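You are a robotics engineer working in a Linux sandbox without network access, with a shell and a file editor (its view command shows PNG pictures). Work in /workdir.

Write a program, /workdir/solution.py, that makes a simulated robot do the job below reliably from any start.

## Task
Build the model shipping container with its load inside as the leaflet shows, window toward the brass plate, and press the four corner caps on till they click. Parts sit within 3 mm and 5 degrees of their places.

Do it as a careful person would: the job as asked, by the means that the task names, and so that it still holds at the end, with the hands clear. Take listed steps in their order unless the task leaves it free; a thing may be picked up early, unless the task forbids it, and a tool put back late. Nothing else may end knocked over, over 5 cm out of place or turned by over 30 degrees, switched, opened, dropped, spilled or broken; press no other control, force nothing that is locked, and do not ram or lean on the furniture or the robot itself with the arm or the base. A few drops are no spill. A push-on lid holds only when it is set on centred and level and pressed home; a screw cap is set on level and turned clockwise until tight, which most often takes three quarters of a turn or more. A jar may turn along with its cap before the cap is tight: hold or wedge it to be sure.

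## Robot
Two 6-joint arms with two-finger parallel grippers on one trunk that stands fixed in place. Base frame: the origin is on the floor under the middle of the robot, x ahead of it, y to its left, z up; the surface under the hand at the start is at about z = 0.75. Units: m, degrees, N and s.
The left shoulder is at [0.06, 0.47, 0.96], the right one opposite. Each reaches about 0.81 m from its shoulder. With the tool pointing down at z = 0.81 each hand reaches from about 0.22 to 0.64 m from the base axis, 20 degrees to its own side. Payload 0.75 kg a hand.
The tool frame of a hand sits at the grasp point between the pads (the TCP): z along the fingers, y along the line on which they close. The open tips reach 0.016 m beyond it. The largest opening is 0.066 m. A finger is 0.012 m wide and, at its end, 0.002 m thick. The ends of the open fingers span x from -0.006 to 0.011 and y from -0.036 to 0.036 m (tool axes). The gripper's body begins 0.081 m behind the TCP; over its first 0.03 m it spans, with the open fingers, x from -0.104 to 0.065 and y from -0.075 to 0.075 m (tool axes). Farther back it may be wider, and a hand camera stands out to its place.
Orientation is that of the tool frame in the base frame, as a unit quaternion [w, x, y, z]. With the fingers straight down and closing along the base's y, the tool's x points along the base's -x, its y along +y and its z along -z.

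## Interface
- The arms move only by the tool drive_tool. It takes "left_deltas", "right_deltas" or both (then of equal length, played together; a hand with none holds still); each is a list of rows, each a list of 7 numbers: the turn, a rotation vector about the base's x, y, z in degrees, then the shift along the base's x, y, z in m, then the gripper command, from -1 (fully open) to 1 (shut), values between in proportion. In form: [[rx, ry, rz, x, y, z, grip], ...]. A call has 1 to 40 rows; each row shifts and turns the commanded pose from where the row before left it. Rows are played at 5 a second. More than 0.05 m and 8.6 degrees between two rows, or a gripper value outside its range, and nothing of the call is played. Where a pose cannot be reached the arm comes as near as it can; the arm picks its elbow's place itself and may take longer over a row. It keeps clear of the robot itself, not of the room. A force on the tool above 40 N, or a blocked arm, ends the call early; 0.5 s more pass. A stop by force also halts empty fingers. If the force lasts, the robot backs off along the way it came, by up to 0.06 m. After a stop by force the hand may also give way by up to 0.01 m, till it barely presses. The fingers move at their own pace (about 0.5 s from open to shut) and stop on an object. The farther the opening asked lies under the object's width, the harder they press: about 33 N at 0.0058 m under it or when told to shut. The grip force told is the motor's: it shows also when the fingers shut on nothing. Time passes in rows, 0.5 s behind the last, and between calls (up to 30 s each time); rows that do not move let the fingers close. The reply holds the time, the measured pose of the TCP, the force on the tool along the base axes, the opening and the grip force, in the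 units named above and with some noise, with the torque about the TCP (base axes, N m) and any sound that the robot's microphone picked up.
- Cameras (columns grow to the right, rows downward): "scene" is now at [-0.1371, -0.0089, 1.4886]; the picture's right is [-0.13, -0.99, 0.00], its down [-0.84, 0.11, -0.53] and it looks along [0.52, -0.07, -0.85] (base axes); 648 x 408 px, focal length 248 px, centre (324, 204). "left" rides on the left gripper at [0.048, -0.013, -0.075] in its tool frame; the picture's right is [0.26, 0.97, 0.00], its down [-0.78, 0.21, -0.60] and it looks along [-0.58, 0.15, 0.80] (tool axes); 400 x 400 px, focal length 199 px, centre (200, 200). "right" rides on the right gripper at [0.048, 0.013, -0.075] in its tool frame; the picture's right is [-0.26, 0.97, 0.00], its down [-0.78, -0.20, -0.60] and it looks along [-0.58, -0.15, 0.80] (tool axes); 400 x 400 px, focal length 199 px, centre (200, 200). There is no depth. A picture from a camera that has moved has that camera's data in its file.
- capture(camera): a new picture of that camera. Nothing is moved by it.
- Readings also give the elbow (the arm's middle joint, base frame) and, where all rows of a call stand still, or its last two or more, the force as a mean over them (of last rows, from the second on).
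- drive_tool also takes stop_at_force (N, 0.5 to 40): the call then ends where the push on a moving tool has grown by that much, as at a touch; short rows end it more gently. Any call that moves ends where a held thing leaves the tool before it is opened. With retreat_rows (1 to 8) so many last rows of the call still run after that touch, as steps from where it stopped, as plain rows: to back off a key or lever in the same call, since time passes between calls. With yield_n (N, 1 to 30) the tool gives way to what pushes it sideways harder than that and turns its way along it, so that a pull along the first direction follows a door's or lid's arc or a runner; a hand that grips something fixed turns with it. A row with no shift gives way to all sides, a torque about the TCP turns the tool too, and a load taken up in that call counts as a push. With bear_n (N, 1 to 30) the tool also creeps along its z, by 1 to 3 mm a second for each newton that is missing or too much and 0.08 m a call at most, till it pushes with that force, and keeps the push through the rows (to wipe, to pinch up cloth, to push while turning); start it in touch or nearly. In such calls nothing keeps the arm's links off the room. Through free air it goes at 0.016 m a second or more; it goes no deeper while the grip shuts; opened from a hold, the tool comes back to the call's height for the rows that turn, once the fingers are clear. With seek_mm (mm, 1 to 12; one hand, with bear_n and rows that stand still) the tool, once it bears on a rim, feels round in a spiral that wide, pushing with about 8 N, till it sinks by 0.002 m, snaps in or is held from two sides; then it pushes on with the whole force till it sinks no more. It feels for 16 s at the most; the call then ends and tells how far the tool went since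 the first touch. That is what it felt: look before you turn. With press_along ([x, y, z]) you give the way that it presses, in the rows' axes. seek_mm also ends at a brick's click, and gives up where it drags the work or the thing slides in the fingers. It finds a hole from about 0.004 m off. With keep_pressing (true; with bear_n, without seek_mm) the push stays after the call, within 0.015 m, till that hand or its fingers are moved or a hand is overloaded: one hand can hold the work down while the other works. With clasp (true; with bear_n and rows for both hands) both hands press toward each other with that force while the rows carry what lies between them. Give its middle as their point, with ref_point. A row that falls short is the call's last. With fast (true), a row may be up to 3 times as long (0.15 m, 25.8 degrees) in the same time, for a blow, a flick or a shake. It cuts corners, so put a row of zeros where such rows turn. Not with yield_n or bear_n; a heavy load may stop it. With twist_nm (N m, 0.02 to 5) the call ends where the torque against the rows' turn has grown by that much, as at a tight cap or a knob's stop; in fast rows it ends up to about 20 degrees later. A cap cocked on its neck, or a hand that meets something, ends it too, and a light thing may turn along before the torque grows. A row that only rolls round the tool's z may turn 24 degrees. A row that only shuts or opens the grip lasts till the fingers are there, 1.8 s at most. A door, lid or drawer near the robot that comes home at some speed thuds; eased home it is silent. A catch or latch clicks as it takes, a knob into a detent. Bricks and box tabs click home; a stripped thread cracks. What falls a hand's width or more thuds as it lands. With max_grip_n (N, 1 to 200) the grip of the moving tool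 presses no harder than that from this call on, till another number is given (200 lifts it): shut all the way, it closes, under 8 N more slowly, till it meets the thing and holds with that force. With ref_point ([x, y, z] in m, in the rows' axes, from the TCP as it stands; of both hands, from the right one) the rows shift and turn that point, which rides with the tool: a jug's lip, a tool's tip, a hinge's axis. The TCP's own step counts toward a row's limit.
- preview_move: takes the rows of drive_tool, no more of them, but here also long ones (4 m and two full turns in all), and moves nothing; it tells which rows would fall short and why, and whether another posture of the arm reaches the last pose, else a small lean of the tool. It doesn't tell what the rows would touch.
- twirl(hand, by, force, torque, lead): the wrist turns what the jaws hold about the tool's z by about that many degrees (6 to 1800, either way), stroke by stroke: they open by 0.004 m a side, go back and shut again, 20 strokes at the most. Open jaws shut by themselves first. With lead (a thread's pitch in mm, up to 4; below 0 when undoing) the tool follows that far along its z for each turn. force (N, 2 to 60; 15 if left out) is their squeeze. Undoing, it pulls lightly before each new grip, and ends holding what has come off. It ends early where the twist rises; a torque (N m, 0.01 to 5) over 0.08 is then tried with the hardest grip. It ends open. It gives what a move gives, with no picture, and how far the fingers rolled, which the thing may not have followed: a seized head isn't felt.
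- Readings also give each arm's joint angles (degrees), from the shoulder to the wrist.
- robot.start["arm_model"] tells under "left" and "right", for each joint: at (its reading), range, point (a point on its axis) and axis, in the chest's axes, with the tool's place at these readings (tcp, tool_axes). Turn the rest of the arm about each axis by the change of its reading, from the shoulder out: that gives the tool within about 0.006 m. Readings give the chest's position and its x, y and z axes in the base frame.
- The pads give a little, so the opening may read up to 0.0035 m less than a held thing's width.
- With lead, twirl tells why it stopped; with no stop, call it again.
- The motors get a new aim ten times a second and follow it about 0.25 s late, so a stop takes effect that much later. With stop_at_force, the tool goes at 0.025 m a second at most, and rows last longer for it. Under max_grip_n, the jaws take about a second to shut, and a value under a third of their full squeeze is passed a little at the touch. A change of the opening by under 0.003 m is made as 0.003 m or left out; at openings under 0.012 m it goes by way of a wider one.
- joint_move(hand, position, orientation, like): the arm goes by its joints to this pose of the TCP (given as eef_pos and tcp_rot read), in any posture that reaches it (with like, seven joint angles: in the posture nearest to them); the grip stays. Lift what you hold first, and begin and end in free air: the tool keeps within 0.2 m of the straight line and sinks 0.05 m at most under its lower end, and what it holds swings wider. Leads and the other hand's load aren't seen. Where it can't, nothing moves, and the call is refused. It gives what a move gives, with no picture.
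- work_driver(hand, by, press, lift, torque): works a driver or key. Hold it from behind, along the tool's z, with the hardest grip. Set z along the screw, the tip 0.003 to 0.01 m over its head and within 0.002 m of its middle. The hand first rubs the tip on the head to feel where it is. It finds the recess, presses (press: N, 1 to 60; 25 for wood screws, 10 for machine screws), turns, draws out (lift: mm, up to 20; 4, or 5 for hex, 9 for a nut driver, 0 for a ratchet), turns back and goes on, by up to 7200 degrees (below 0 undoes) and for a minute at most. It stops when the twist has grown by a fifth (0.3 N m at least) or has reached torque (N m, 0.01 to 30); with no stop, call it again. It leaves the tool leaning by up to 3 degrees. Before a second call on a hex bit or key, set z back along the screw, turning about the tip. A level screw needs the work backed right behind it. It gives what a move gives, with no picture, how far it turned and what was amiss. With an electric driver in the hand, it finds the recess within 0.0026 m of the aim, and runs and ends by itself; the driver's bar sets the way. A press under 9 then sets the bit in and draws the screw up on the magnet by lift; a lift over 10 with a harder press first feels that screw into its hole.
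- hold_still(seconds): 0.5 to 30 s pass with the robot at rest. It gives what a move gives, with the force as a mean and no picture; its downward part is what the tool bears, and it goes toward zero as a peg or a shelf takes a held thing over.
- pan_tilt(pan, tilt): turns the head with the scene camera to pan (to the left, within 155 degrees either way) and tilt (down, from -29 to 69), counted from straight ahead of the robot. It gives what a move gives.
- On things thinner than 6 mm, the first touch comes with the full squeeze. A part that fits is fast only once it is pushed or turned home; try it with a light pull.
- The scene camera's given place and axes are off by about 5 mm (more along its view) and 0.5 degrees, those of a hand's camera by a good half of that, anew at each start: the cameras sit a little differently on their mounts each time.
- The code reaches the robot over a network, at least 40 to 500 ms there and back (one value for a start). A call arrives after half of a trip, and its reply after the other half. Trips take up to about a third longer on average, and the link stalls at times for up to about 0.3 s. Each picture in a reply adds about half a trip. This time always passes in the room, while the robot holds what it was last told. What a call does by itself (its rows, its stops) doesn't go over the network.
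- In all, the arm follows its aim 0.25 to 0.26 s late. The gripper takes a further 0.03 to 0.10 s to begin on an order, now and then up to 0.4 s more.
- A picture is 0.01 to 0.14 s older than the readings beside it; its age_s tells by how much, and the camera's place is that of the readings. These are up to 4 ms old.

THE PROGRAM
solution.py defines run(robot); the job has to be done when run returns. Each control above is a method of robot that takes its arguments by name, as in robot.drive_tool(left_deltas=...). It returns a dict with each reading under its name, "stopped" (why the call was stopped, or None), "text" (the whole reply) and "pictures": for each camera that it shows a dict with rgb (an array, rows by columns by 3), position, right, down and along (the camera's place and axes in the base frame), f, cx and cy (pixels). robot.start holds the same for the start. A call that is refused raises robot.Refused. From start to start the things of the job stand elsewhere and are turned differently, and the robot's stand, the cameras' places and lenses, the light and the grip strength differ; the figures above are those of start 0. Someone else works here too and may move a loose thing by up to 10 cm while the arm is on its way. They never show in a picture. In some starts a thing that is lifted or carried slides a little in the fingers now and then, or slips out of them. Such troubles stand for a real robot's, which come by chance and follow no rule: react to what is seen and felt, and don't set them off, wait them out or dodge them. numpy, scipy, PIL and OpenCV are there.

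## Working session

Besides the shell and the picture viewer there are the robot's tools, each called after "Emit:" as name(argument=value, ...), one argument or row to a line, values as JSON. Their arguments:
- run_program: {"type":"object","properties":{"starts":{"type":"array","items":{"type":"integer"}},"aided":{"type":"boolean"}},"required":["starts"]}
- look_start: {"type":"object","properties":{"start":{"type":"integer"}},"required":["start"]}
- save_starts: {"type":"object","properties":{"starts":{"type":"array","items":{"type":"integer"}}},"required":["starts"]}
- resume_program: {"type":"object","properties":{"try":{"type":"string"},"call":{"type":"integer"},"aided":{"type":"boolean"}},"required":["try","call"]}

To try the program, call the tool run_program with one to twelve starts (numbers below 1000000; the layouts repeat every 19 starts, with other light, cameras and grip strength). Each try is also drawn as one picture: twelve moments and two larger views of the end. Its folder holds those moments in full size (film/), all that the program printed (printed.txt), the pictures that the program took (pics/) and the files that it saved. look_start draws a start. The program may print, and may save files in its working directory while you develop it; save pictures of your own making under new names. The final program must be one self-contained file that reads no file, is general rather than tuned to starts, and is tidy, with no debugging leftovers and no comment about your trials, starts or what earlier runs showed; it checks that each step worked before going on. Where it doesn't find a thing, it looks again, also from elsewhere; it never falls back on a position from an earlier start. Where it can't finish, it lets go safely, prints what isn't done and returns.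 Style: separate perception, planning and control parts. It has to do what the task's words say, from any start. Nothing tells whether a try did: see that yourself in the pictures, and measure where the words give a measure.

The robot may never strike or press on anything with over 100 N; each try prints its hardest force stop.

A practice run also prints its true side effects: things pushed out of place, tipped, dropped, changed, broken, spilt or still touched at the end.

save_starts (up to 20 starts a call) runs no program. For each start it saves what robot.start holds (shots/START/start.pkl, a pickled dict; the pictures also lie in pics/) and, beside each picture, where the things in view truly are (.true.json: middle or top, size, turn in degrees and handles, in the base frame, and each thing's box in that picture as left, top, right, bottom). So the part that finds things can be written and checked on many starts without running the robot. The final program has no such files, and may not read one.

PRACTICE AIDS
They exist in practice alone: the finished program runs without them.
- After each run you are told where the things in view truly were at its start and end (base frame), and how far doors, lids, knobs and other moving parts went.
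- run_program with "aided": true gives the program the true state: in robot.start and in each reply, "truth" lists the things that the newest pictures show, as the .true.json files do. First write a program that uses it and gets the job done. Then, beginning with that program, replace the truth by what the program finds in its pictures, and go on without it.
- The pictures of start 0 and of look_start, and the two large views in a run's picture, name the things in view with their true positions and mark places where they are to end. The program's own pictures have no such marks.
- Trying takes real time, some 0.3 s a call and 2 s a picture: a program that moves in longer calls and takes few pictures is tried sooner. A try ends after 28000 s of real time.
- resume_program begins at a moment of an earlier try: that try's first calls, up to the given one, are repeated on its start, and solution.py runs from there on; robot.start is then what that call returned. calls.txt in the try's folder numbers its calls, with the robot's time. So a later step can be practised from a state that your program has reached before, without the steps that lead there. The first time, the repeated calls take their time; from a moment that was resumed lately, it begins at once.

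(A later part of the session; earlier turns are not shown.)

```bash
cd /workdir && cat src/95*.py dev_tail.py rp.py sh.py tr.py ed.py lint.py
```

```text
# ======================================================================================
# The job
# ======================================================================================

class Job:
    """Works through the leaflet."""

    TRIES = 6

    def __init__(self, robot):
        self.belief = Belief()
        self.link, space = Link(robot, self.belief), Space(self.belief)
        self.arms = {hand: Arm(self.link, space, hand) for hand in self.belief.hands.values()}
        self.scout, self.planner = Scout(self.link, space, self.arms), Planner(space)
        self.fitter, self.steps, self.stand = Fitter(self.scout, self.planner), [], np.zeros(3)

    def open_seats(self, kind=None):
        return [seat for step in self.steps for seat in step if not seat.part and kind in (None, seat.kind)]

    def spare_parts(self, kind):
        placed = [seat.part for step in self.steps for seat in step]
        return [thing for thing in self.belief.all(kind) if thing not in placed]

    def draw_plinth_near(self):
        """Slides the plinth to where both arms reach all of it, unless it still stands there."""
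        if norm(self.scout.plinth.middle - self.stand) < 20 * MM:
            return
        for _ in range(8):
            pull = Slider(self.belief, self.scout.plinth, self.open_seats()).choose(self.planner)
            if pull is None:
                break
            try:
                self.fitter.pull(*pull)
            except Trouble as trouble:
                print(f"While sliding the plinth, {trouble}.")
            self.scout.locate_plinth(pull[0].hand)
        self.stand = self.scout.plinth.middle

    def choose_part(self, seat):
        """The part for a seat: one that already stands there askew, or else the handiest."""
        if not self.spare_parts(seat.kind) and not self.scout.search(seat.kind):
            return None
        parts = self.spare_parts(seat.kind)
        there = [part for part in parts if part.parent is seat.plinth]
        paired = [part for part, other in pair_up(parts, self.open_seats(seat.kind)) if other is seat]
        return (there + paired + parts)[0]

    def advance(self, thing, seat):
        """Moves a part to its seat, or a stage nearer to it."""
        if tilt_of(thing.pose) > 12 * DEG and thing.parent is None:
            thing = self.scout.refind(thing)
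            if thing is None:
                return
        depth = seat.depth if thing.parent else 20 * MM if thing.kind in WALLS else 0
        take, leave, cost = self.planner.plan(thing, Station(thing.pose, thing.kind.turns, depth), seat)
        note("plan", thing.kind.name, take.hand.name, cost, thing.middle, leave.station is seat)
        clicks = self.link.clicks
        if self.fitter.take(thing, take, leave):
            self.fitter.deliver(thing, leave)
            if leave.station is seat and thing.kind is CAP:
                self.fitter.latch(thing, seat, take.hand, clicks)
            elif leave.station is seat:
                self.fitter.verify(thing, seat, take.hand)

    def fill(self, seat):
        for _ in range(self.TRIES):
            self.draw_plinth_near()
            thing = self.choose_part(seat)
            if thing is None:
                print(f"A {seat.kind.name} is nowhere to be seen.")
                return
            try:
                self.advance(thing, seat)
            except Trouble as trouble:
                print(f"Trouble: {trouble}.")
                self.scout.locate_plinth(self.scout.hand_for(seat.place[:3, 3]))
                self.fitter.free_hands()
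            if seat.part:
                return

    def prepare(self):
        self.scout.survey()
        self.steps = leaflet(self.scout.plinth)

    def build(self):
        for step in self.steps:
            for seat in step:
                if not seat.part:
                    self.fill(seat)
            if not all(seat.part for seat in step):
                return

    def finish(self):
        """Takes the hands clear and tells what is not done."""
        for arm in self.arms.values():
            with contextlib.suppress(Trouble):
                arm.park()
        left = [seat.kind.name for seat in self.open_seats()] if self.steps else ["everything"]
        print("Not done: " + ", ".join(left) + "." if left else "The container is built.")


def run(robot):
    job = Job(robot)
    try:
        job.prepare()
        job.build()
    except Trouble as trouble:
        print(f"Giving up: {trouble}.")
    job.finish()


# ---------------------------------------------------------------- development recorder (not in the final program)
import os, pickle, time, sys, traceback, types
cv2.setNumThreads(1)
RESUME = None
STOP_AFTER = None
DEV = types.SimpleNamespace(calls=0, pics=0, clock=0.0, log=None, stream=None, snaps=0, job=None, draw=True)
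_G = globals()


def _fmt(v):
    if isinstance(v, np.ndarray):
        return np.array2string(v, precision=3 if np.abs(v).max(initial=0) < 0.8 else 2, suppress_small=True, max_line_width=300).replace('\n', '')
    if isinstance(v, (float, np.floating)):
        return '%.3f' % v
    return str(v)


def note(*items):
    if DEV.log:
        DEV.log.write('c%d p%d t%.0f  ' % (DEV.calls, DEV.pics, DEV.clock) + ' '.join(map(_fmt, items)) + '\n'); DEV.log.flush()


_print = print
def print(*a):
    note('PRINT', *a); _print('c%d' % DEV.calls, *a)


def _named():
    out = {}
    for n, v in _G.items():
        if isinstance(v, (Kind, Shape, Fixture)) or (isinstance(v, type) and v.__module__ == Kind.__module__):
            out[n] = v
        if isinstance(v, Kind):
            for a in ('shape', 'solid', 'rack'):
                if hasattr(v, a): out[n + '.' + a] = getattr(v, a)
    return out


def dump(obj, path):
    ids = {id(v): n for n, v in _named().items()}
    class P(pickle.Pickler):
        def persistent_id(self, o):
            if isinstance(o, Recorder): return 'ROBOT'
            return ids.get(id(o))
    with open(path, 'wb') as f: P(f).dump(obj)


def undump(path, robot=None):
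    names = dict(_named(), ROBOT=robot)
    class U(pickle.Unpickler):
        def persistent_load(self, n): return names[n]
    return U(open(path, 'rb')).load()


class Recorder:
    def __init__(self, robot):
        self.robot, self.Refused, self.start = robot, robot.Refused, robot.start
    def __getattr__(self, control):
        def call(**kw):
            DEV.calls += 1
            try: r = getattr(self.robot, control)(**kw)
            except self.Refused as e:
                note('REFUSED', control, str(e)[:300]); raise
            DEV.clock = r.get('clock', DEV.clock)
            slim = {k: v for k, v in r.items() if k not in ('pictures', 'truth')}
            slim['pictures'] = {n: dict(p, rgb=cv2.imencode('.png', np.asarray(p['rgb'], np.uint8))[1]) for n, p in (r.get('pictures') or {}).items()}
            DEV.pics += len(slim['pictures'])
            if DEV.stream: pickle.dump((DEV.calls, control, kw, slim, r.get('truth')), DEV.stream); DEV.stream.flush()
            odd = [l for l in r['text'].splitlines() if not l.startswith(('left_', 'right_', 'clock', 'chest', 'head')) and control != 'capture']
            odd = [l for l in odd if 'joints allow' not in l and 'stops so far' not in l]
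            odd = [l for l in odd if l not in DEV.__dict__.setdefault('seen', {}) or any(w in l.lower() for w in ('click', 'thud', 'sound', 'stop', 'heard'))]
            for l in odd: DEV.seen[l] = 1
            if odd or r.get('stopped'): note('REPLY', control, r.get('stopped'), ' | '.join(odd)[:400])
            return r
        return call


def overlay(pic, traces, k=2):
    im = cv2.resize((255 * (pic.rgb / 255.) ** .7).astype(np.uint8), None, fx=k, fy=k, interpolation=cv2.INTER_CUBIC)
    for t in traces:
        t.locate()
        ok = np.abs(t.offsets) < .8 if hasattr(t, 'offsets') else np.ones(len(t.points), bool)
        for (x, y), o in zip((t.pixels + .5) * k - .5, ok):
            cv2.circle(im, (int(x * 16 + .5), int(y * 16 + .5)), 14, (255, 0, 255) if o and t.fit > .45 else (255, 0, 0) if t.fit > .45 else (255, 255, 0), -1, cv2.LINE_AA, 4)
    return im


_observe, _picture = Sight.observe, Sight.picture
def picture(self, data, hand=None):
    p = _picture(self, data, hand); p.number = DEV.pics; p.drawn = {}
    return p
def observe(self, pic, things=None):
    done = _observe(self, pic, things)
    if getattr(pic, 'number', -1) == DEV.pics:
        note('  saw', pic.hand.name[0] if pic.hand else 's', ' '.join('%s%s:%.2f/%d' % (t.kind.name[:5], '*' if isinstance(t.parent, Hand) else '', tr.fit, len(tr.points)) for t, tr in done.items() if len(done) < 3 or tr.fit < .6 or t.kind is PLINTH or t.parent), len(done))
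        pic.drawn.update(done)
        if DEV.draw:
            os.makedirs('ov', exist_ok=True)
            cv2.imwrite('ov/%03d.jpg' % pic.number, overlay(pic, [tr for t, tr in pic.drawn.items() if t in self.belief.things])[..., ::-1], [1, 88])
    return done
Sight.observe, Sight.picture = observe, picture


def snapshot(job):
    os.makedirs('snap', exist_ok=True)
    dump((job, DEV.calls, DEV.pics, RANDOM.bit_generator.state), 'snap/%04d.pkl' % DEV.calls)
    note('SNAP', DEV.calls, 'cpu', time.process_time())


_fill, _prepare = Job.fill, Job.prepare
def fill(self, seat):
    snapshot(self); note('=== FILL', seat.kind.name, seat.local[:3, 3], 'plinth', state_of(seat.plinth)[0])
    if STOP_AFTER is not None and sum(bool(s.part) for st in self.steps for s in st) >= STOP_AFTER: raise Trouble('dev stop')
    _fill(self, seat)
def prepare(self):
    _prepare(self)
    for h in self.belief.hands.values():
        note('calib', h.name, h.parent.errors[:6] / DEG, h.parent.errors[6:] / MM, 'mount', twist_between(CAMERA_MOUNT[h.name], h.camera.local) / spread(1, 1, 1, 1), 'sd', np.sqrt(np.diag(self.belief.cov)[h.camera.slot]) / spread(1, 1, 1, 1))
Job.fill, Job.prepare = fill, prepare


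def run(robot):
    DEV.log, DEV.stream = open('log.txt', 'w'), open('stream.pkl', 'wb')
    robot = Recorder(robot)
    pickle.dump((0, 'start', {}, {k: v for k, v in robot.start.items()}, None), DEV.stream)
    try:
        if RESUME:
            job, DEV.calls, DEV.pics, RANDOM.bit_generator.state = undump(RESUME, robot)
        else:
            job = Job(robot)
        DEV.job = job
        try:
            if not RESUME: job.prepare()
            job.build()
        except Trouble as trouble:
            print(f"Giving up: {trouble}.")
        job.finish()
    except Exception:
        print(traceback.format_exc()[-1500:])
    _print('calls', DEV.calls, 'pics', DEV.pics, 'clock', DEV.clock, 'cpu %.0f' % time.process_time())
"""replay a recorded run through the solution.py that made it (or another file)"""
import os; os.environ['OMP_NUM_THREADS']='1'
import pickle, sys, numpy as np, cv2, importlib.util
np.set_printoptions(suppress=True,linewidth=220,precision=2)
def stream(run):
    out=[]; f=open(f'/workdir/runs/{run}/stream.pkl','rb')
    while True:
        try: out.append(pickle.load(f))
        except EOFError: return out
def load(path):
    spec=importlib.util.spec_from_file_location('sol',path); m=importlib.util.module_from_spec(spec); sys.modules['sol']=m; spec.loader.exec_module(m); m.DEV.draw=False; return m
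class Done(BaseException): pass
def pic(p): return dict(p,rgb=cv2.imdecode(p['rgb'],-1))
class Replay:
    class Refused(Exception): pass
    def __init__(self,S,m,until=10**9): self.S={s[0]:s for s in S}; self.m=m; self.start=S[0][3]; self.until=until
    def __getattr__(self,control):
        def call(**kw):
            n=self.m.DEV.calls
            if n>self.until or n not in self.S: raise Done()
            _,c,k,r,t=self.S[n]
            if c!=control: print('diverged at',n,c,control); raise Done()
            return dict(r,pictures={a:pic(p) for a,p in r['pictures'].items()})
        return call
def play(run,m,snap=None,until=10**9,log=None):
    S=stream(run); robot=m.Recorder(Replay(S,m,until)); m.DEV.log=log; m.snapshot=lambda job:None
    try:
        if snap:
            job,m.DEV.calls,m.DEV.pics,m.RANDOM.bit_generator.state=m.undump(f'/workdir/runs/{run}/snap/{snap:04d}.pkl',robot); m.DEV.job=job
        else:
            job=m.DEV.job=m.Job(robot); job.prepare()
        job.build()
    except Done: pass
    return job
"""sh.py run from to : log lines (no saw) ; sh.py run ov n n n : montage"""
import sys,re
run=sys.argv[1]
if sys.argv[2] in('ov','raw'):
    import cv2,numpy as np,glob
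    ns=[int(n) for n in sys.argv[3:]]
    ims=[cv2.resize(cv2.imread(f'runs/{run}/ov/{n:03d}.jpg'),(600,600),interpolation=cv2.INTER_AREA) for n in ns]
    for im,n in zip(ims,ns): cv2.putText(im,str(n),(5,590),0,.8,(255,255,255),2)
    w=3 if len(ims)>4 else 2 if len(ims)==4 else len(ims); ims+=[ims[0]*0]*(-len(ims)%w)
    cv2.imwrite('tmp/a.png',np.vstack([np.hstack(ims[i:i+w]) for i in range(0,len(ims),w)]))
else:
    a,b=int(sys.argv[2]),int(sys.argv[3]); full=len(sys.argv)>4
    for l in open(f'runs/{run}/log.txt'):
        m=re.match(r'c(\d+) ',l)
        if m and a<=int(m[1])<=b and (full or not re.search(r' saw |moved\?|SNAP',l)): print(re.sub(r' +',' ',l.rstrip())[:170])
"""tr.py run from to [name] : readings and truth"""
from rp import *
S=stream(sys.argv[1]); a,b=int(sys.argv[2]),int(sys.argv[3]); hand=sys.argv[4]; name=sys.argv[5] if len(sys.argv)>5 else None; last=None
for c,ctl,kw,r,t in S:
    if a<=c<=b:
        if 'left_eef_pos' in r: print(c,'t%.1f'%r['clock'],ctl[:5],len(kw.get(hand+'_deltas',[])),(np.array(r[hand+'_eef_pos'])*1000).round(1),r[hand+'_contact_force'],r[hand+'_gripper_width'],r[hand+'_finger_force'],(r['stopped'] or '')[:60])
        elif name and t:
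            o=[(x['centre'],x['yaw'],x['tilt']) for x in t if name in x['name']]; print(c,'   ',[x for x in o if x not in (last or [])]); last=(last or [])+o
def sub(path,a,b,n=1):
    path='/workdir/src/'+path if '/' not in path and path[0].isdigit() else path
    s=open(path).read(); assert s.count(a)>=1,(path,a); assert n!=1 or s.count(a)==1,('many',path,a)
    open(path,'w').write(s.replace(a,b))
def between(path,a,b,new):
    path='/workdir/src/'+path; s=open(path).read(); i=s.index(a); j=s.index(b,i) if b else len(s)
    open(path,'w').write(s[:i]+new+s[j:])
"""crude undefined-name check"""
import ast,builtins,sys,symtable
src=open(sys.argv[1]).read(); top=symtable.symtable(src,'s','exec'); G={s.get_name() for s in top.get_symbols() if s.is_assigned() or s.is_imported() or s.is_namespace()}|set(dir(builtins))
def walk(t):
    for s in t.get_symbols():
        if s.is_global() and s.get_name() not in G: print('undefined',s.get_name(),t.get_name())
    for c in t.get_children(): walk(c)
walk(top)
tree=ast.parse(src); defs={n.name for n in ast.walk(tree) if isinstance(n,ast.FunctionDef)}; attrs={n.attr for n in ast.walk(tree) if isinstance(n,ast.Attribute)}; names={n.id for n in ast.walk(tree) if isinstance(n,ast.Name) and isinstance(n.ctx,ast.Load)}
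print('unused',sorted(d for d in defs if d not in attrs|names and not d.startswith('__')))
stored={n.attr for n in ast.walk(tree) if isinstance(n,ast.Attribute) and isinstance(n.ctx,ast.Store)}|{n.id for n in ast.walk(tree) if isinstance(n,ast.Name) and isinstance(n.ctx,ast.Store)}
own={n.attr for n in ast.walk(tree) if isinstance(n,ast.Attribute) and isinstance(n.ctx,ast.Load) and ast.unparse(n.value).split('.')[0] in('self','arm','scout') }
print('unknown attrs',sorted(own-defs-stored))
```

```bash
cd /workdir && ls runs | tr '\n' ' ' && for d in runs/017_*; do echo "== $d"; cut -c1-140 $d/printed.txt | head -14; done
```

```text
002_start1 003_start13 004_start13 005_start13 006_start13 007_start13 008_start13 009_start0 009_start1 009_start10 009_start11 009_start2 009_start3 009_start4 009_start5 009_start6 009_start7 009_start8 009_start9 011_start0 011_start1 012_start0 013_start0 014_start0 014_start4 015_start4 016_start1 016_start2 016_start4 016_start5 017_start1 017_start12 017_start14 017_start15 017_start16 017_start17 017_start18 017_start3 017_start5 017_start6 017_start7 017_start8 == runs/017_start1
c110 Trouble: the left arm was stopped (stopped in row 25 (left hand): the held thing left the tool; the commanded pose is now the measured 
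c291 Trouble: the left arm was stopped (stopped in row 6 (left hand): the force on the tool passed its limit at 41 N (the readings are from 
c675 A pallet is nowhere to be seen.
c676 Not done: pallet, pallet, bin, marble block, drum, bin, post, post, post, post, short wall, long wall, window, door, roof, cap, cap, ca
calls 676 pics 227 clock 1441.0 cpu 80
== runs/017_start12
c342 Trouble: the right arm was stopped (stopped in row 8 (right hand): the held thing left the tool; the commanded pose is now the measured
c387 Trouble: no grip brings the post to its place.
c395 Trouble: no grip brings the post to its place.
c403 Trouble: no grip brings the post to its place.
c411 Trouble: no grip brings the post to its place.
c415 Not done: post, short wall, long wall, window, door, roof, cap, cap, cap, cap.
calls 415 pics 103 clock 951.7 cpu 46
== runs/017_start14
c189 Trouble: no grip brings the marble block to its place.
c568 Trouble: no grip brings the cap to its place.
c601 Trouble: no grip brings the cap to its place.
c622 Giving up: the plinth is not to be made out.
c622 Not done: cap, cap, cap.
calls 622 pics 153 clock 1496.8 cpu 69
== runs/017_start15
c257 Trouble: no grip brings the bin to its place.
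c263 Trouble: no grip brings the bin to its place.
c269 Trouble: no grip brings the bin to its place.
c275 Trouble: no grip brings the bin to its place.
c278 Not done: bin, post, post, post, post, short wall, long wall, window, door, roof, cap, cap, cap, cap.
calls 278 pics 76 clock 680.0 cpu 52
== runs/017_start16
c152 Trouble: the right arm was stopped (stopped in row 13 (right hand): the held thing left the tool; the commanded pose is now the measure
c192 Trouble: the right arm was stopped (stopped in row 7 (right hand): the held thing left the tool; the commanded pose is now the measured
c443 Trouble: the fingers missed the post.
c455 Trouble: the fingers missed the post.
c745 Trouble: no grip brings the cap to its place.
c751 Trouble: no grip brings the cap to its place.
c757 Trouble: no grip brings the cap to its place.
c763 Trouble: no grip brings the cap to its place.
c783 Giving up: the plinth is not to be made out.
c783 Not done: cap.
calls 783 pics 185 clock 1696.5 cpu 85
== runs/017_start17
c588 Trouble: the cap sits badly in the fingers.
c634 Trouble: the left arm does not reach.
c669 Trouble: the left arm does not reach.
c691 Trouble: the left arm does not reach.
c765 The container is built.
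calls 765 pics 150 clock 1657.5 cpu 67
== runs/017_start18
c650 Trouble: no grip brings the cap to its place.
c652 Trouble: no grip brings the cap to its place.
c654 Trouble: no grip brings the cap to its place.
c656 Trouble: no grip brings the cap to its place.
c658 Trouble: no grip brings the cap to its place.
c660 Trouble: no grip brings the cap to its place.
c663 Not done: cap.
calls 663 pics 147 clock 1394.3 cpu 78
== runs/017_start3
c534 Trouble: the way is not free.
c906 Trouble: no grip brings the cap to its place.
c935 Trouble: no grip brings the cap to its place.
c1020 Trouble: no grip brings the cap to its place.
c1028 Trouble: no grip brings the cap to its place.
c1061 Trouble: no grip brings the cap to its place.
c1083 Not done: cap.
calls 1083 pics 246 clock 2547.3 cpu 89
== runs/017_start5
c359 Trouble: the fingers missed the post.
c368 Trouble: the fingers missed the post.
c378 Trouble: the fingers missed the post.
c387 Trouble: the fingers missed the post.
c396 Trouble: the fingers missed the post.
c405 Trouble: the fingers missed the post.
c408 Not done: post, short wall, long wall, window, door, roof, cap, cap, cap, cap.
calls 408 pics 93 clock 988.0 cpu 42
== runs/017_start6
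c605 Trouble: no grip brings the cap to its place.
c626 Trouble: no grip brings the cap to its place.
c647 Giving up: the plinth is not to be made out.
c647 Not done: cap, cap.
calls 647 pics 159 clock 1477.8 cpu 70
== runs/017_start7
c221 Trouble: the left arm was stopped (stopped in row 8 (left hand): the held thing left the tool; the commanded pose is now the measured o
c334 Trouble: the bin does not sit right.
c360 Trouble: the bin does not sit right.
c392 Trouble: the bin does not sit right.
c418 Trouble: the bin does not sit right.
c442 Trouble: the bin does not sit right.
c542 Trouble: the way is not free.
c572 Not done: bin, bin, post, post, post, post, short wall, long wall, window, door, roof, cap, cap, cap, cap.
calls 572 pics 134 clock 1142.5 cpu 53
== runs/017_start8
c205 Trouble: the left arm was stopped (stopped in row 7 (left hand): the held thing left the tool; the commanded pose is now the measured o
c480 Trouble: the bin does not go in.
c707 Trouble: the bin does not go in.
c969 Trouble: the bin does not go in.
c1203 Trouble: the bin does not go in.
c1437 Trouble: the bin does not go in.
c1543 Not done: bin, bin, post, post, post, post, short wall, long wall, window, door, roof, cap, cap, cap, cap.
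calls 1543 pics 272 clock 2641.6 cpu 89
```

```bash
cd /workdir && python3 sh.py 017_start17 0 400 | cut -c1-130 | head -150
```

```text
c4 p1 t6 plinth [ 0.43 0.5 -0.1 95.45] [ 0.42 0.5 -0.1 96.4 ] [ 0.43 0.5 -0.1 96.45] [ 0.43 0.5 -0.1 96.91]
c49 p23 t108 brass 8.994
c49 p23 t108 found board 0.841 0.728 [0.484 0.185 0.756]
c49 p23 t108 found board 0.674 0.578 [ 0.45 -0.421 0.756]
c49 p23 t108 found roof 1.048 0.897 [0.579 0.186 0.774]
c49 p23 t108 found long wall 1.030 0.775 [ 0.6 -0.403 0.795]
c49 p23 t108 found window 0.764 0.703 [ 0.55 -0.403 0.796]
c49 p23 t108 found short wall 0.971 0.772 [0.473 0.104 0.796]
c49 p23 t108 found bin 1.046 0.795 [0.351 0.085 0.778]
c49 p23 t108 found bin 0.978 0.787 [ 0.429 -0.398 0.778]
c49 p23 t108 found drum 1.040 0.939 [ 0.388 -0.333 0.786]
c49 p23 t108 found post 0.849 0.832 [0.47 0.24 0.8 ]
c49 p23 t108 found post 0.847 0.802 [0.47 0.29 0.8 ]
c49 p23 t108 found post 0.748 0.823 [ 0.5 -0.43 0.8 ]
c49 p23 t108 found post 0.745 0.602 [ 0.5 -0.5 0.8]
c49 p23 t108 found door 0.828 0.790 [ 0.5 -0.327 0.796]
c49 p23 t108 found marble block 0.906 0.865 [ 0.429 -0.485 0.784]
c49 p23 t108 found cap 1.052 0.917 [0.503 0.199 0.77 ]
c49 p23 t108 found cap 0.919 0.952 [ 0.353 -0.385 0.769]
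c49 p23 t108 found cap 0.916 0.879 [ 0.335 -0.259 0.757]
c49 p23 t108 found cap 0.859 0.901 [ 0.454 -0.317 0.77 ]
c49 p23 t108 found pallet 1.014 0.834 [0.363 0.257 0.77 ]
c49 p23 t108 found pallet 1.008 0.878 [0.425 0.119 0.77 ]
c49 p23 t108 found pallet 0.990 0.848 [ 0.345 -0.52 0.769]
c49 p23 t108 calib left [ 0.76 0.04 -0.22 -1.35 1.33 -5.07] [-0.09 -1.63 -0.46] mount [ 0.21 -0.23 0.01 -1.85 -0.62 3.31] sd [0.03
c49 p23 t108 calib right [ 0.15 0.23 -0.33 -1.99 3.24 -0.06] [ 0.13 1.35 -0.94] mount [ 0.09 0.04 0.04 -0.15 2.13 7.3 ] sd [0.041 
c49 p23 t108 === FILL pallet [-0.064 0. 0.018] plinth [ 0.5 -0.11 -1.46]
c49 p23 t108 slide 17.931 [(np.float64(5.0081306044936715), np.int64(225), array([ 0.33491013, -0.10176561, -1.4648509 ]))]
c52 p24 t130 settled 0 [ 0.182 -0.106 0.162 -0.38 -0.713 0.047]
c55 p24 t138 settled 2 [ 0.052 0.065 0.17 0.599 -0.769 -0.751]
c56 p24 t139 shut 5.900
c57 p24 t141 drag [-0.28 4.28 -0.01] [-4.53 1.23 -0.98]
c58 p24 t143 drag [-2.82 6.64 -0.21] [-4.21 2.33 -1.5 ]
c59 p24 t145 drag [-4.23 7.65 -0.33] [-4.56 3.34 -1.75]
c60 p24 t147 drag [-1.83 7.34 0.17] [-3.32 5.03 -2.75]
c65 p25 t157 slide 16.005 [(np.float64(4.808624825536909), np.int64(33), array([ 0.33520233, -0.10261303, -1.47935075]))]
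c69 p26 t169 settled 0 [-0.01 -0.19 -0.12 -1.17 0.31 0.29]
c71 p26 t175 settled 1 [-0.342 -0.25 -0.303 0.125 0.259 -0.554]
c72 p26 t176 shut 5.900
c73 p26 t178 drag [ 3.42 1.05 -0.11] [-4.79 -1.05 -0.78]
c74 p26 t180 drag [-0.28 1.08 0.25] [-5.58 0.09 -0.01]
c75 p26 t182 drag [1.99 1.5 0.24] [-5.52 0.44 0.2 ]
c76 p26 t184 drag [3.6 1.61 0.44] [-4.85 0.17 0.05]
c81 p27 t194 slide 5.832 [(np.float64(3.658981702364127), np.int64(162), array([ 0.33675493, -0.10087672, -1.44518555]))]
c84 p28 t205 settled 0 [ 0.04 -0.07 0.09 -1.25 -1.91 0.15]
c86 p28 t211 settled 1 [ 0.38 0.02 -0.22 0.29 0.32 0.83]
c87 p28 t212 shut 5.900
c88 p28 t214 drag [-0.102 -0.239 -0.22 ] [-6.03 -0.07 -0.09]
c89 p28 t216 drag [-1.11 -0.87 0.05] [-7.09 -0.89 0.99]
c90 p28 t218 drag [-0.96 -1.58 -0.09] [-8.21 -1.95 2.16]
c91 p28 t220 drag [ 2.19 -2.22 -0.1 ] [-7.57 -2.28 1.89]
c92 p28 t223 drag [ 2.39 -0.84 -0.24] [-6.29 -1.8 0.61]
c93 p28 t225 drag [ 2.89 -0.85 -0.03] [-4.83 -1.27 -0.64]
c98 p29 t234 slide 5.732 [(np.float64(2.5323345541564515), np.int64(34), array([ 0.33949069, -0.10321937, -1.48481257]))]
c100 p30 t241 settled 0 [ 0.01 -0.14 0.21 1.52 -0.2 -0.19]
c102 p30 t246 settled 1 [ 0.099 -0.125 -0.099 0.443 0.57 -0.586]
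c103 p30 t248 shut 5.900
c104 p30 t250 drag [ 1.05 -0.97 -0.01] [-6.05 -0.37 0.16]
c105 p30 t252 drag [-0.794 -0.047 0.277] [-6.41 -0.88 0.58]
c106 p30 t254 drag [1.05 1.31 0.25] [-5.62 0.55 -0.17]
c107 p30 t256 drag [-2.11 2.25 0.33] [-5.48 1.55 -0.54]
c108 p30 t258 drag [-1.18 2.4 0.52] [-5.08 2.99 -1.13]
c109 p30 t261 drag [-0.27 2.21 0.51] [-4.49 4.59 -1.84]
c114 p31 t272 slide 1.301 []
c114 p31 t272 plan pallet left 0.906 [0.363 0.257 0.77 ] True
c119 p32 t288 settled 1 [ 0.028 0.653 -0.134 0.745 -0.586 0.108]
c121 p32 t293 settled 1 [ 0.258 0.386 0.127 0.161 -0.055 -0.483]
c122 p32 t294 shut 49.100
c131 p33 t314 settled 5 [ 0.437 -0.432 0.003 0.104 0.097 -0.355]
c133 p34 t316 dip pallet [ 0.27 -0.46 -0. -0.81 -0.51 -3.34]
c134 p34 t319 lower pallet 0 [ 0.043 -0.183 -0.019 0.195 0.143 0.45 ]
c137 p35 t323 seat pallet [0.309 0.525 0.123 0.252 0.161 0.189] 0.551
c137 p35 t323 === FILL pallet [0. 0. 0.018] plinth [ 0.34 -0.1 -1.44]
c137 p35 t323 plan pallet left 1.878 [0.424 0.119 0.77 ] True
c140 p36 t330 settled 0 [ 0.105 0.091 0.038 -0.093 0.72 0.036]
c142 p36 t335 settled 1 [ 0.3 0.21 -0.21 0.26 0.59 0.83]
c143 p36 t336 shut 49.100
c152 p37 t356 settled 5 [-0.27 1.01 -0.1 0.43 0.18 -1.55]
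c159 p38 t367 settled 5 [-0.31 1.2 0.02 -0.18 0.09 0.74]
c161 p39 t370 dip pallet [-0.21 1.27 -0.03 -0.46 0.02 -2.11]
c162 p39 t372 dip pallet [-0.33 1.22 0.13 -0.07 -0.11 -4.51]
c163 p39 t374 lower pallet 0 [ 0. -0.129 -0.024 -0.285 0.096 -0.174]
c166 p40 t378 seat pallet [ 0.348 0.385 -0.057 -0.411 -0.007 -0.054] 0.265
c166 p40 t378 === FILL pallet [0.064 0. 0.018] plinth [ 0.34 -0.1 -1.44]
c166 p40 t378 plan pallet right 0.721 [ 0.345 -0.52 0.77 ] True
c170 p41 t390 settled 0 [ 0.13 -0.05 -0.29 -1.95 0.69 -0. ]
c172 p41 t395 settled 1 [-0.231 0.242 -0.01 0.185 -0.227 -0.555]
c173 p41 t397 shut 48.800
c182 p42 t417 settled 5 [-0.358 -0.152 0.081 0.271 -0.638 -0.31 ]
c184 p43 t420 dip pallet [-0.48 -0.22 -0.24 0.51 -0.75 -2.57]
c185 p43 t422 lower pallet 0 [ 0.049 -0.065 0.218 0.378 -0.02 -0.289]
c188 p44 t426 seat pallet [-0.267 -0.105 0.168 0.212 0.023 -0.042] 0.119
c188 p44 t426 === FILL bin [-0.064 0. 0.029] plinth [ 0.34 -0.1 -1.44]
c188 p44 t426 plan bin left 0.133 [0.352 0.084 0.778] True
c191 p45 t437 settled 0 [-0.03 -0.1 0.11 -0.91 -1.59 0.11]
c195 p45 t445 settled 2 [-0.21 0.31 -0.24 -0.09 0.42 -1.54]
c196 p45 t447 shut 43.300
c205 p46 t467 settled 5 [-0.08 0.01 0.1 0.49 0.14 -1.88]
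c208 p47 t471 settled 2 [ 0.04 0.04 0.22 -0.11 0.28 -0.98]
c210 p48 t474 dip bin [-0.17 0.22 0.21 -1.32 -0.63 -1.87]
c211 p48 t476 dip bin [-0.12 0.18 0.19 -1. -0.84 -2.78]
c212 p48 t478 lower bin 0 [ 0.106 -0.028 0.146 0.417 0.426 -0.594]
c215 p49 t482 seat bin [ 0.04 0.46 0.26 0.7 0.64 -1.15] -0.962
c215 p49 t482 === FILL marble block [0. 0. 0.029] plinth [ 0.34 -0.1 -1.44]
c215 p49 t482 plan marble block right 0.061 [ 0.429 -0.485 0.785] True
c219 p50 t494 settled 0 [ 0.06 0.03 0.14 -1.85 -0.82 0. ]
c221 p50 t499 settled 1 [-0.049 0.431 -0.04 0.503 0.365 0.441]
c222 p50 t500 shut 35.500
c231 p51 t521 settled 5 [ 0.16 -0.01 -0.03 -0.15 -0.03 -1.01]
c233 p52 t523 dip marble block [-0.12 -0.18 0.02 0.93 -0.92 -2.75]
c234 p52 t526 lower marble block 0 [-0.05 -0.07 0.15 1.32 -0.56 -0.87]
c237 p53 t529 seat marble block [-0.066 0.093 -0.041 0.107 -0.545 -0.242] -0.192
c237 p53 t529 === FILL drum [0.064 0. 0.029] plinth [ 0.34 -0.1 -1.44]
c237 p53 t529 plan drum right 0.002 [ 0.389 -0.334 0.786] True
c241 p54 t540 settled 1 [-0.11 0.87 -0.01 -0.18 0.24 -0.31]
c243 p54 t545 settled 1 [-0.101 0.352 0.13 -0.314 -0.018 -0.65 ]
c244 p54 t546 shut 34.300
c250 p55 t560 settled 3 [-0.062 -0.067 -0.149 0.204 -0.228 0.735]
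c252 p56 t563 dip drum [-0.46 -0.36 -0.07 1.03 -1.58 -1.65]
c253 p56 t565 dip drum [-0.49 -0.4 -0.06 1.06 -1.69 -2.15]
c253 p56 t565 miss drum 0 [0. 0. 0. 0. 0. 0.]
c260 p56 t577 settled 5 [ 0.095 0.127 -0.117 -0.544 -0.066 0.665]
c262 p57 t580 dip drum [-0.35 -0.67 0.07 1.18 -1.46 -3.68]
c263 p57 t582 lower drum 0 [-0.007 -0.028 -0.191 -0.03 0.052 0.508]
c266 p58 t586 seat drum [ 1.23 0.76 0.08 -0.36 1.02 0.62] 1.227
c266 p58 t586 === FILL bin [-0.064 0. 0.058] plinth [ 0.34 -0.1 -1.44]
c266 p58 t586 plan bin right 0.053 [ 0.43 -0.398 0.778] True
c269 p59 t593 settled 0 [-0.02 0.14 0.15 -0.26 1.18 -0. ]
c273 p59 t601 settled 2 [-0.376 0.092 -0.17 0.206 -0.282 0.437]
c274 p59 t603 shut 42.900
c283 p60 t623 settled 5 [-0.234 -0.027 -0.044 -0.426 -0.11 0.337]
c285 p61 t626 dip bin [-0.41 -0.42 -0.07 0.35 -0.02 -4.96]
c286 p61 t628 lower bin 0 [ 0.16 0.1 0.19 0.04 0.59 -2.1 ]
c289 p62 t632 seat bin [ 0.19 0.39 0.35 0.59 1.06 -1.01] -0.787
c289 p62 t632 === FILL post [-0.113 -0.043 0.023] plinth [ 0.34 -0.1 -1.44]
c289 p62 t632 plan post left 0.045 [0.47 0.24 0.8 ] True
c293 p63 t644 settled 0 [ 0.01 0.04 -0.71 -0.38 1.54 0. ]
c295 p63 t649 settled 1 [-0.325 0.281 0.156 0.511 -0.119 0.225]
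c296 p63 t651 shut 17.200
c302 p64 t665 settled 3 [-0.023 0.001 0.39 0.253 0.019 -0.223]
c309 p65 t675 settled 5 [0.03 0.04 0.11 0.24 0.31 0.83]
c311 p66 t678 dip post [-0.05 0.38 0.12 -0.01 0.43 -3.67]
c312 p66 t681 lower post 0 [ 0. -0.01 0.05 0.08 -0.13 60. ]
c313 p66 t684 lower post 0 [ 0.09 -0.07 0.07 0.17 0.42 25.8 ]
c314 p66 t687 lower post 0 [-0.018 0.04 0.039 0.704 0.088 -0.691]
c317 p67 t691 seat post [ 0.39 0.008 0.39 0.451 0.372 -0.048] 0.013
c317 p67 t691 === FILL post [-0.113 0.043 0.023] plinth [ 0.34 -0.1 -1.44]
c317 p67 t691 plan post left 0.164 [0.47 0.29 0.8 ] True
c320 p68 t698 settled 0 [-0.03 0.24 0.07 1.36 -0.46 -0.17]
c322 p68 t703 settled 1 [-0.116 0.479 0.217 0.316 0.097 0.353]
```

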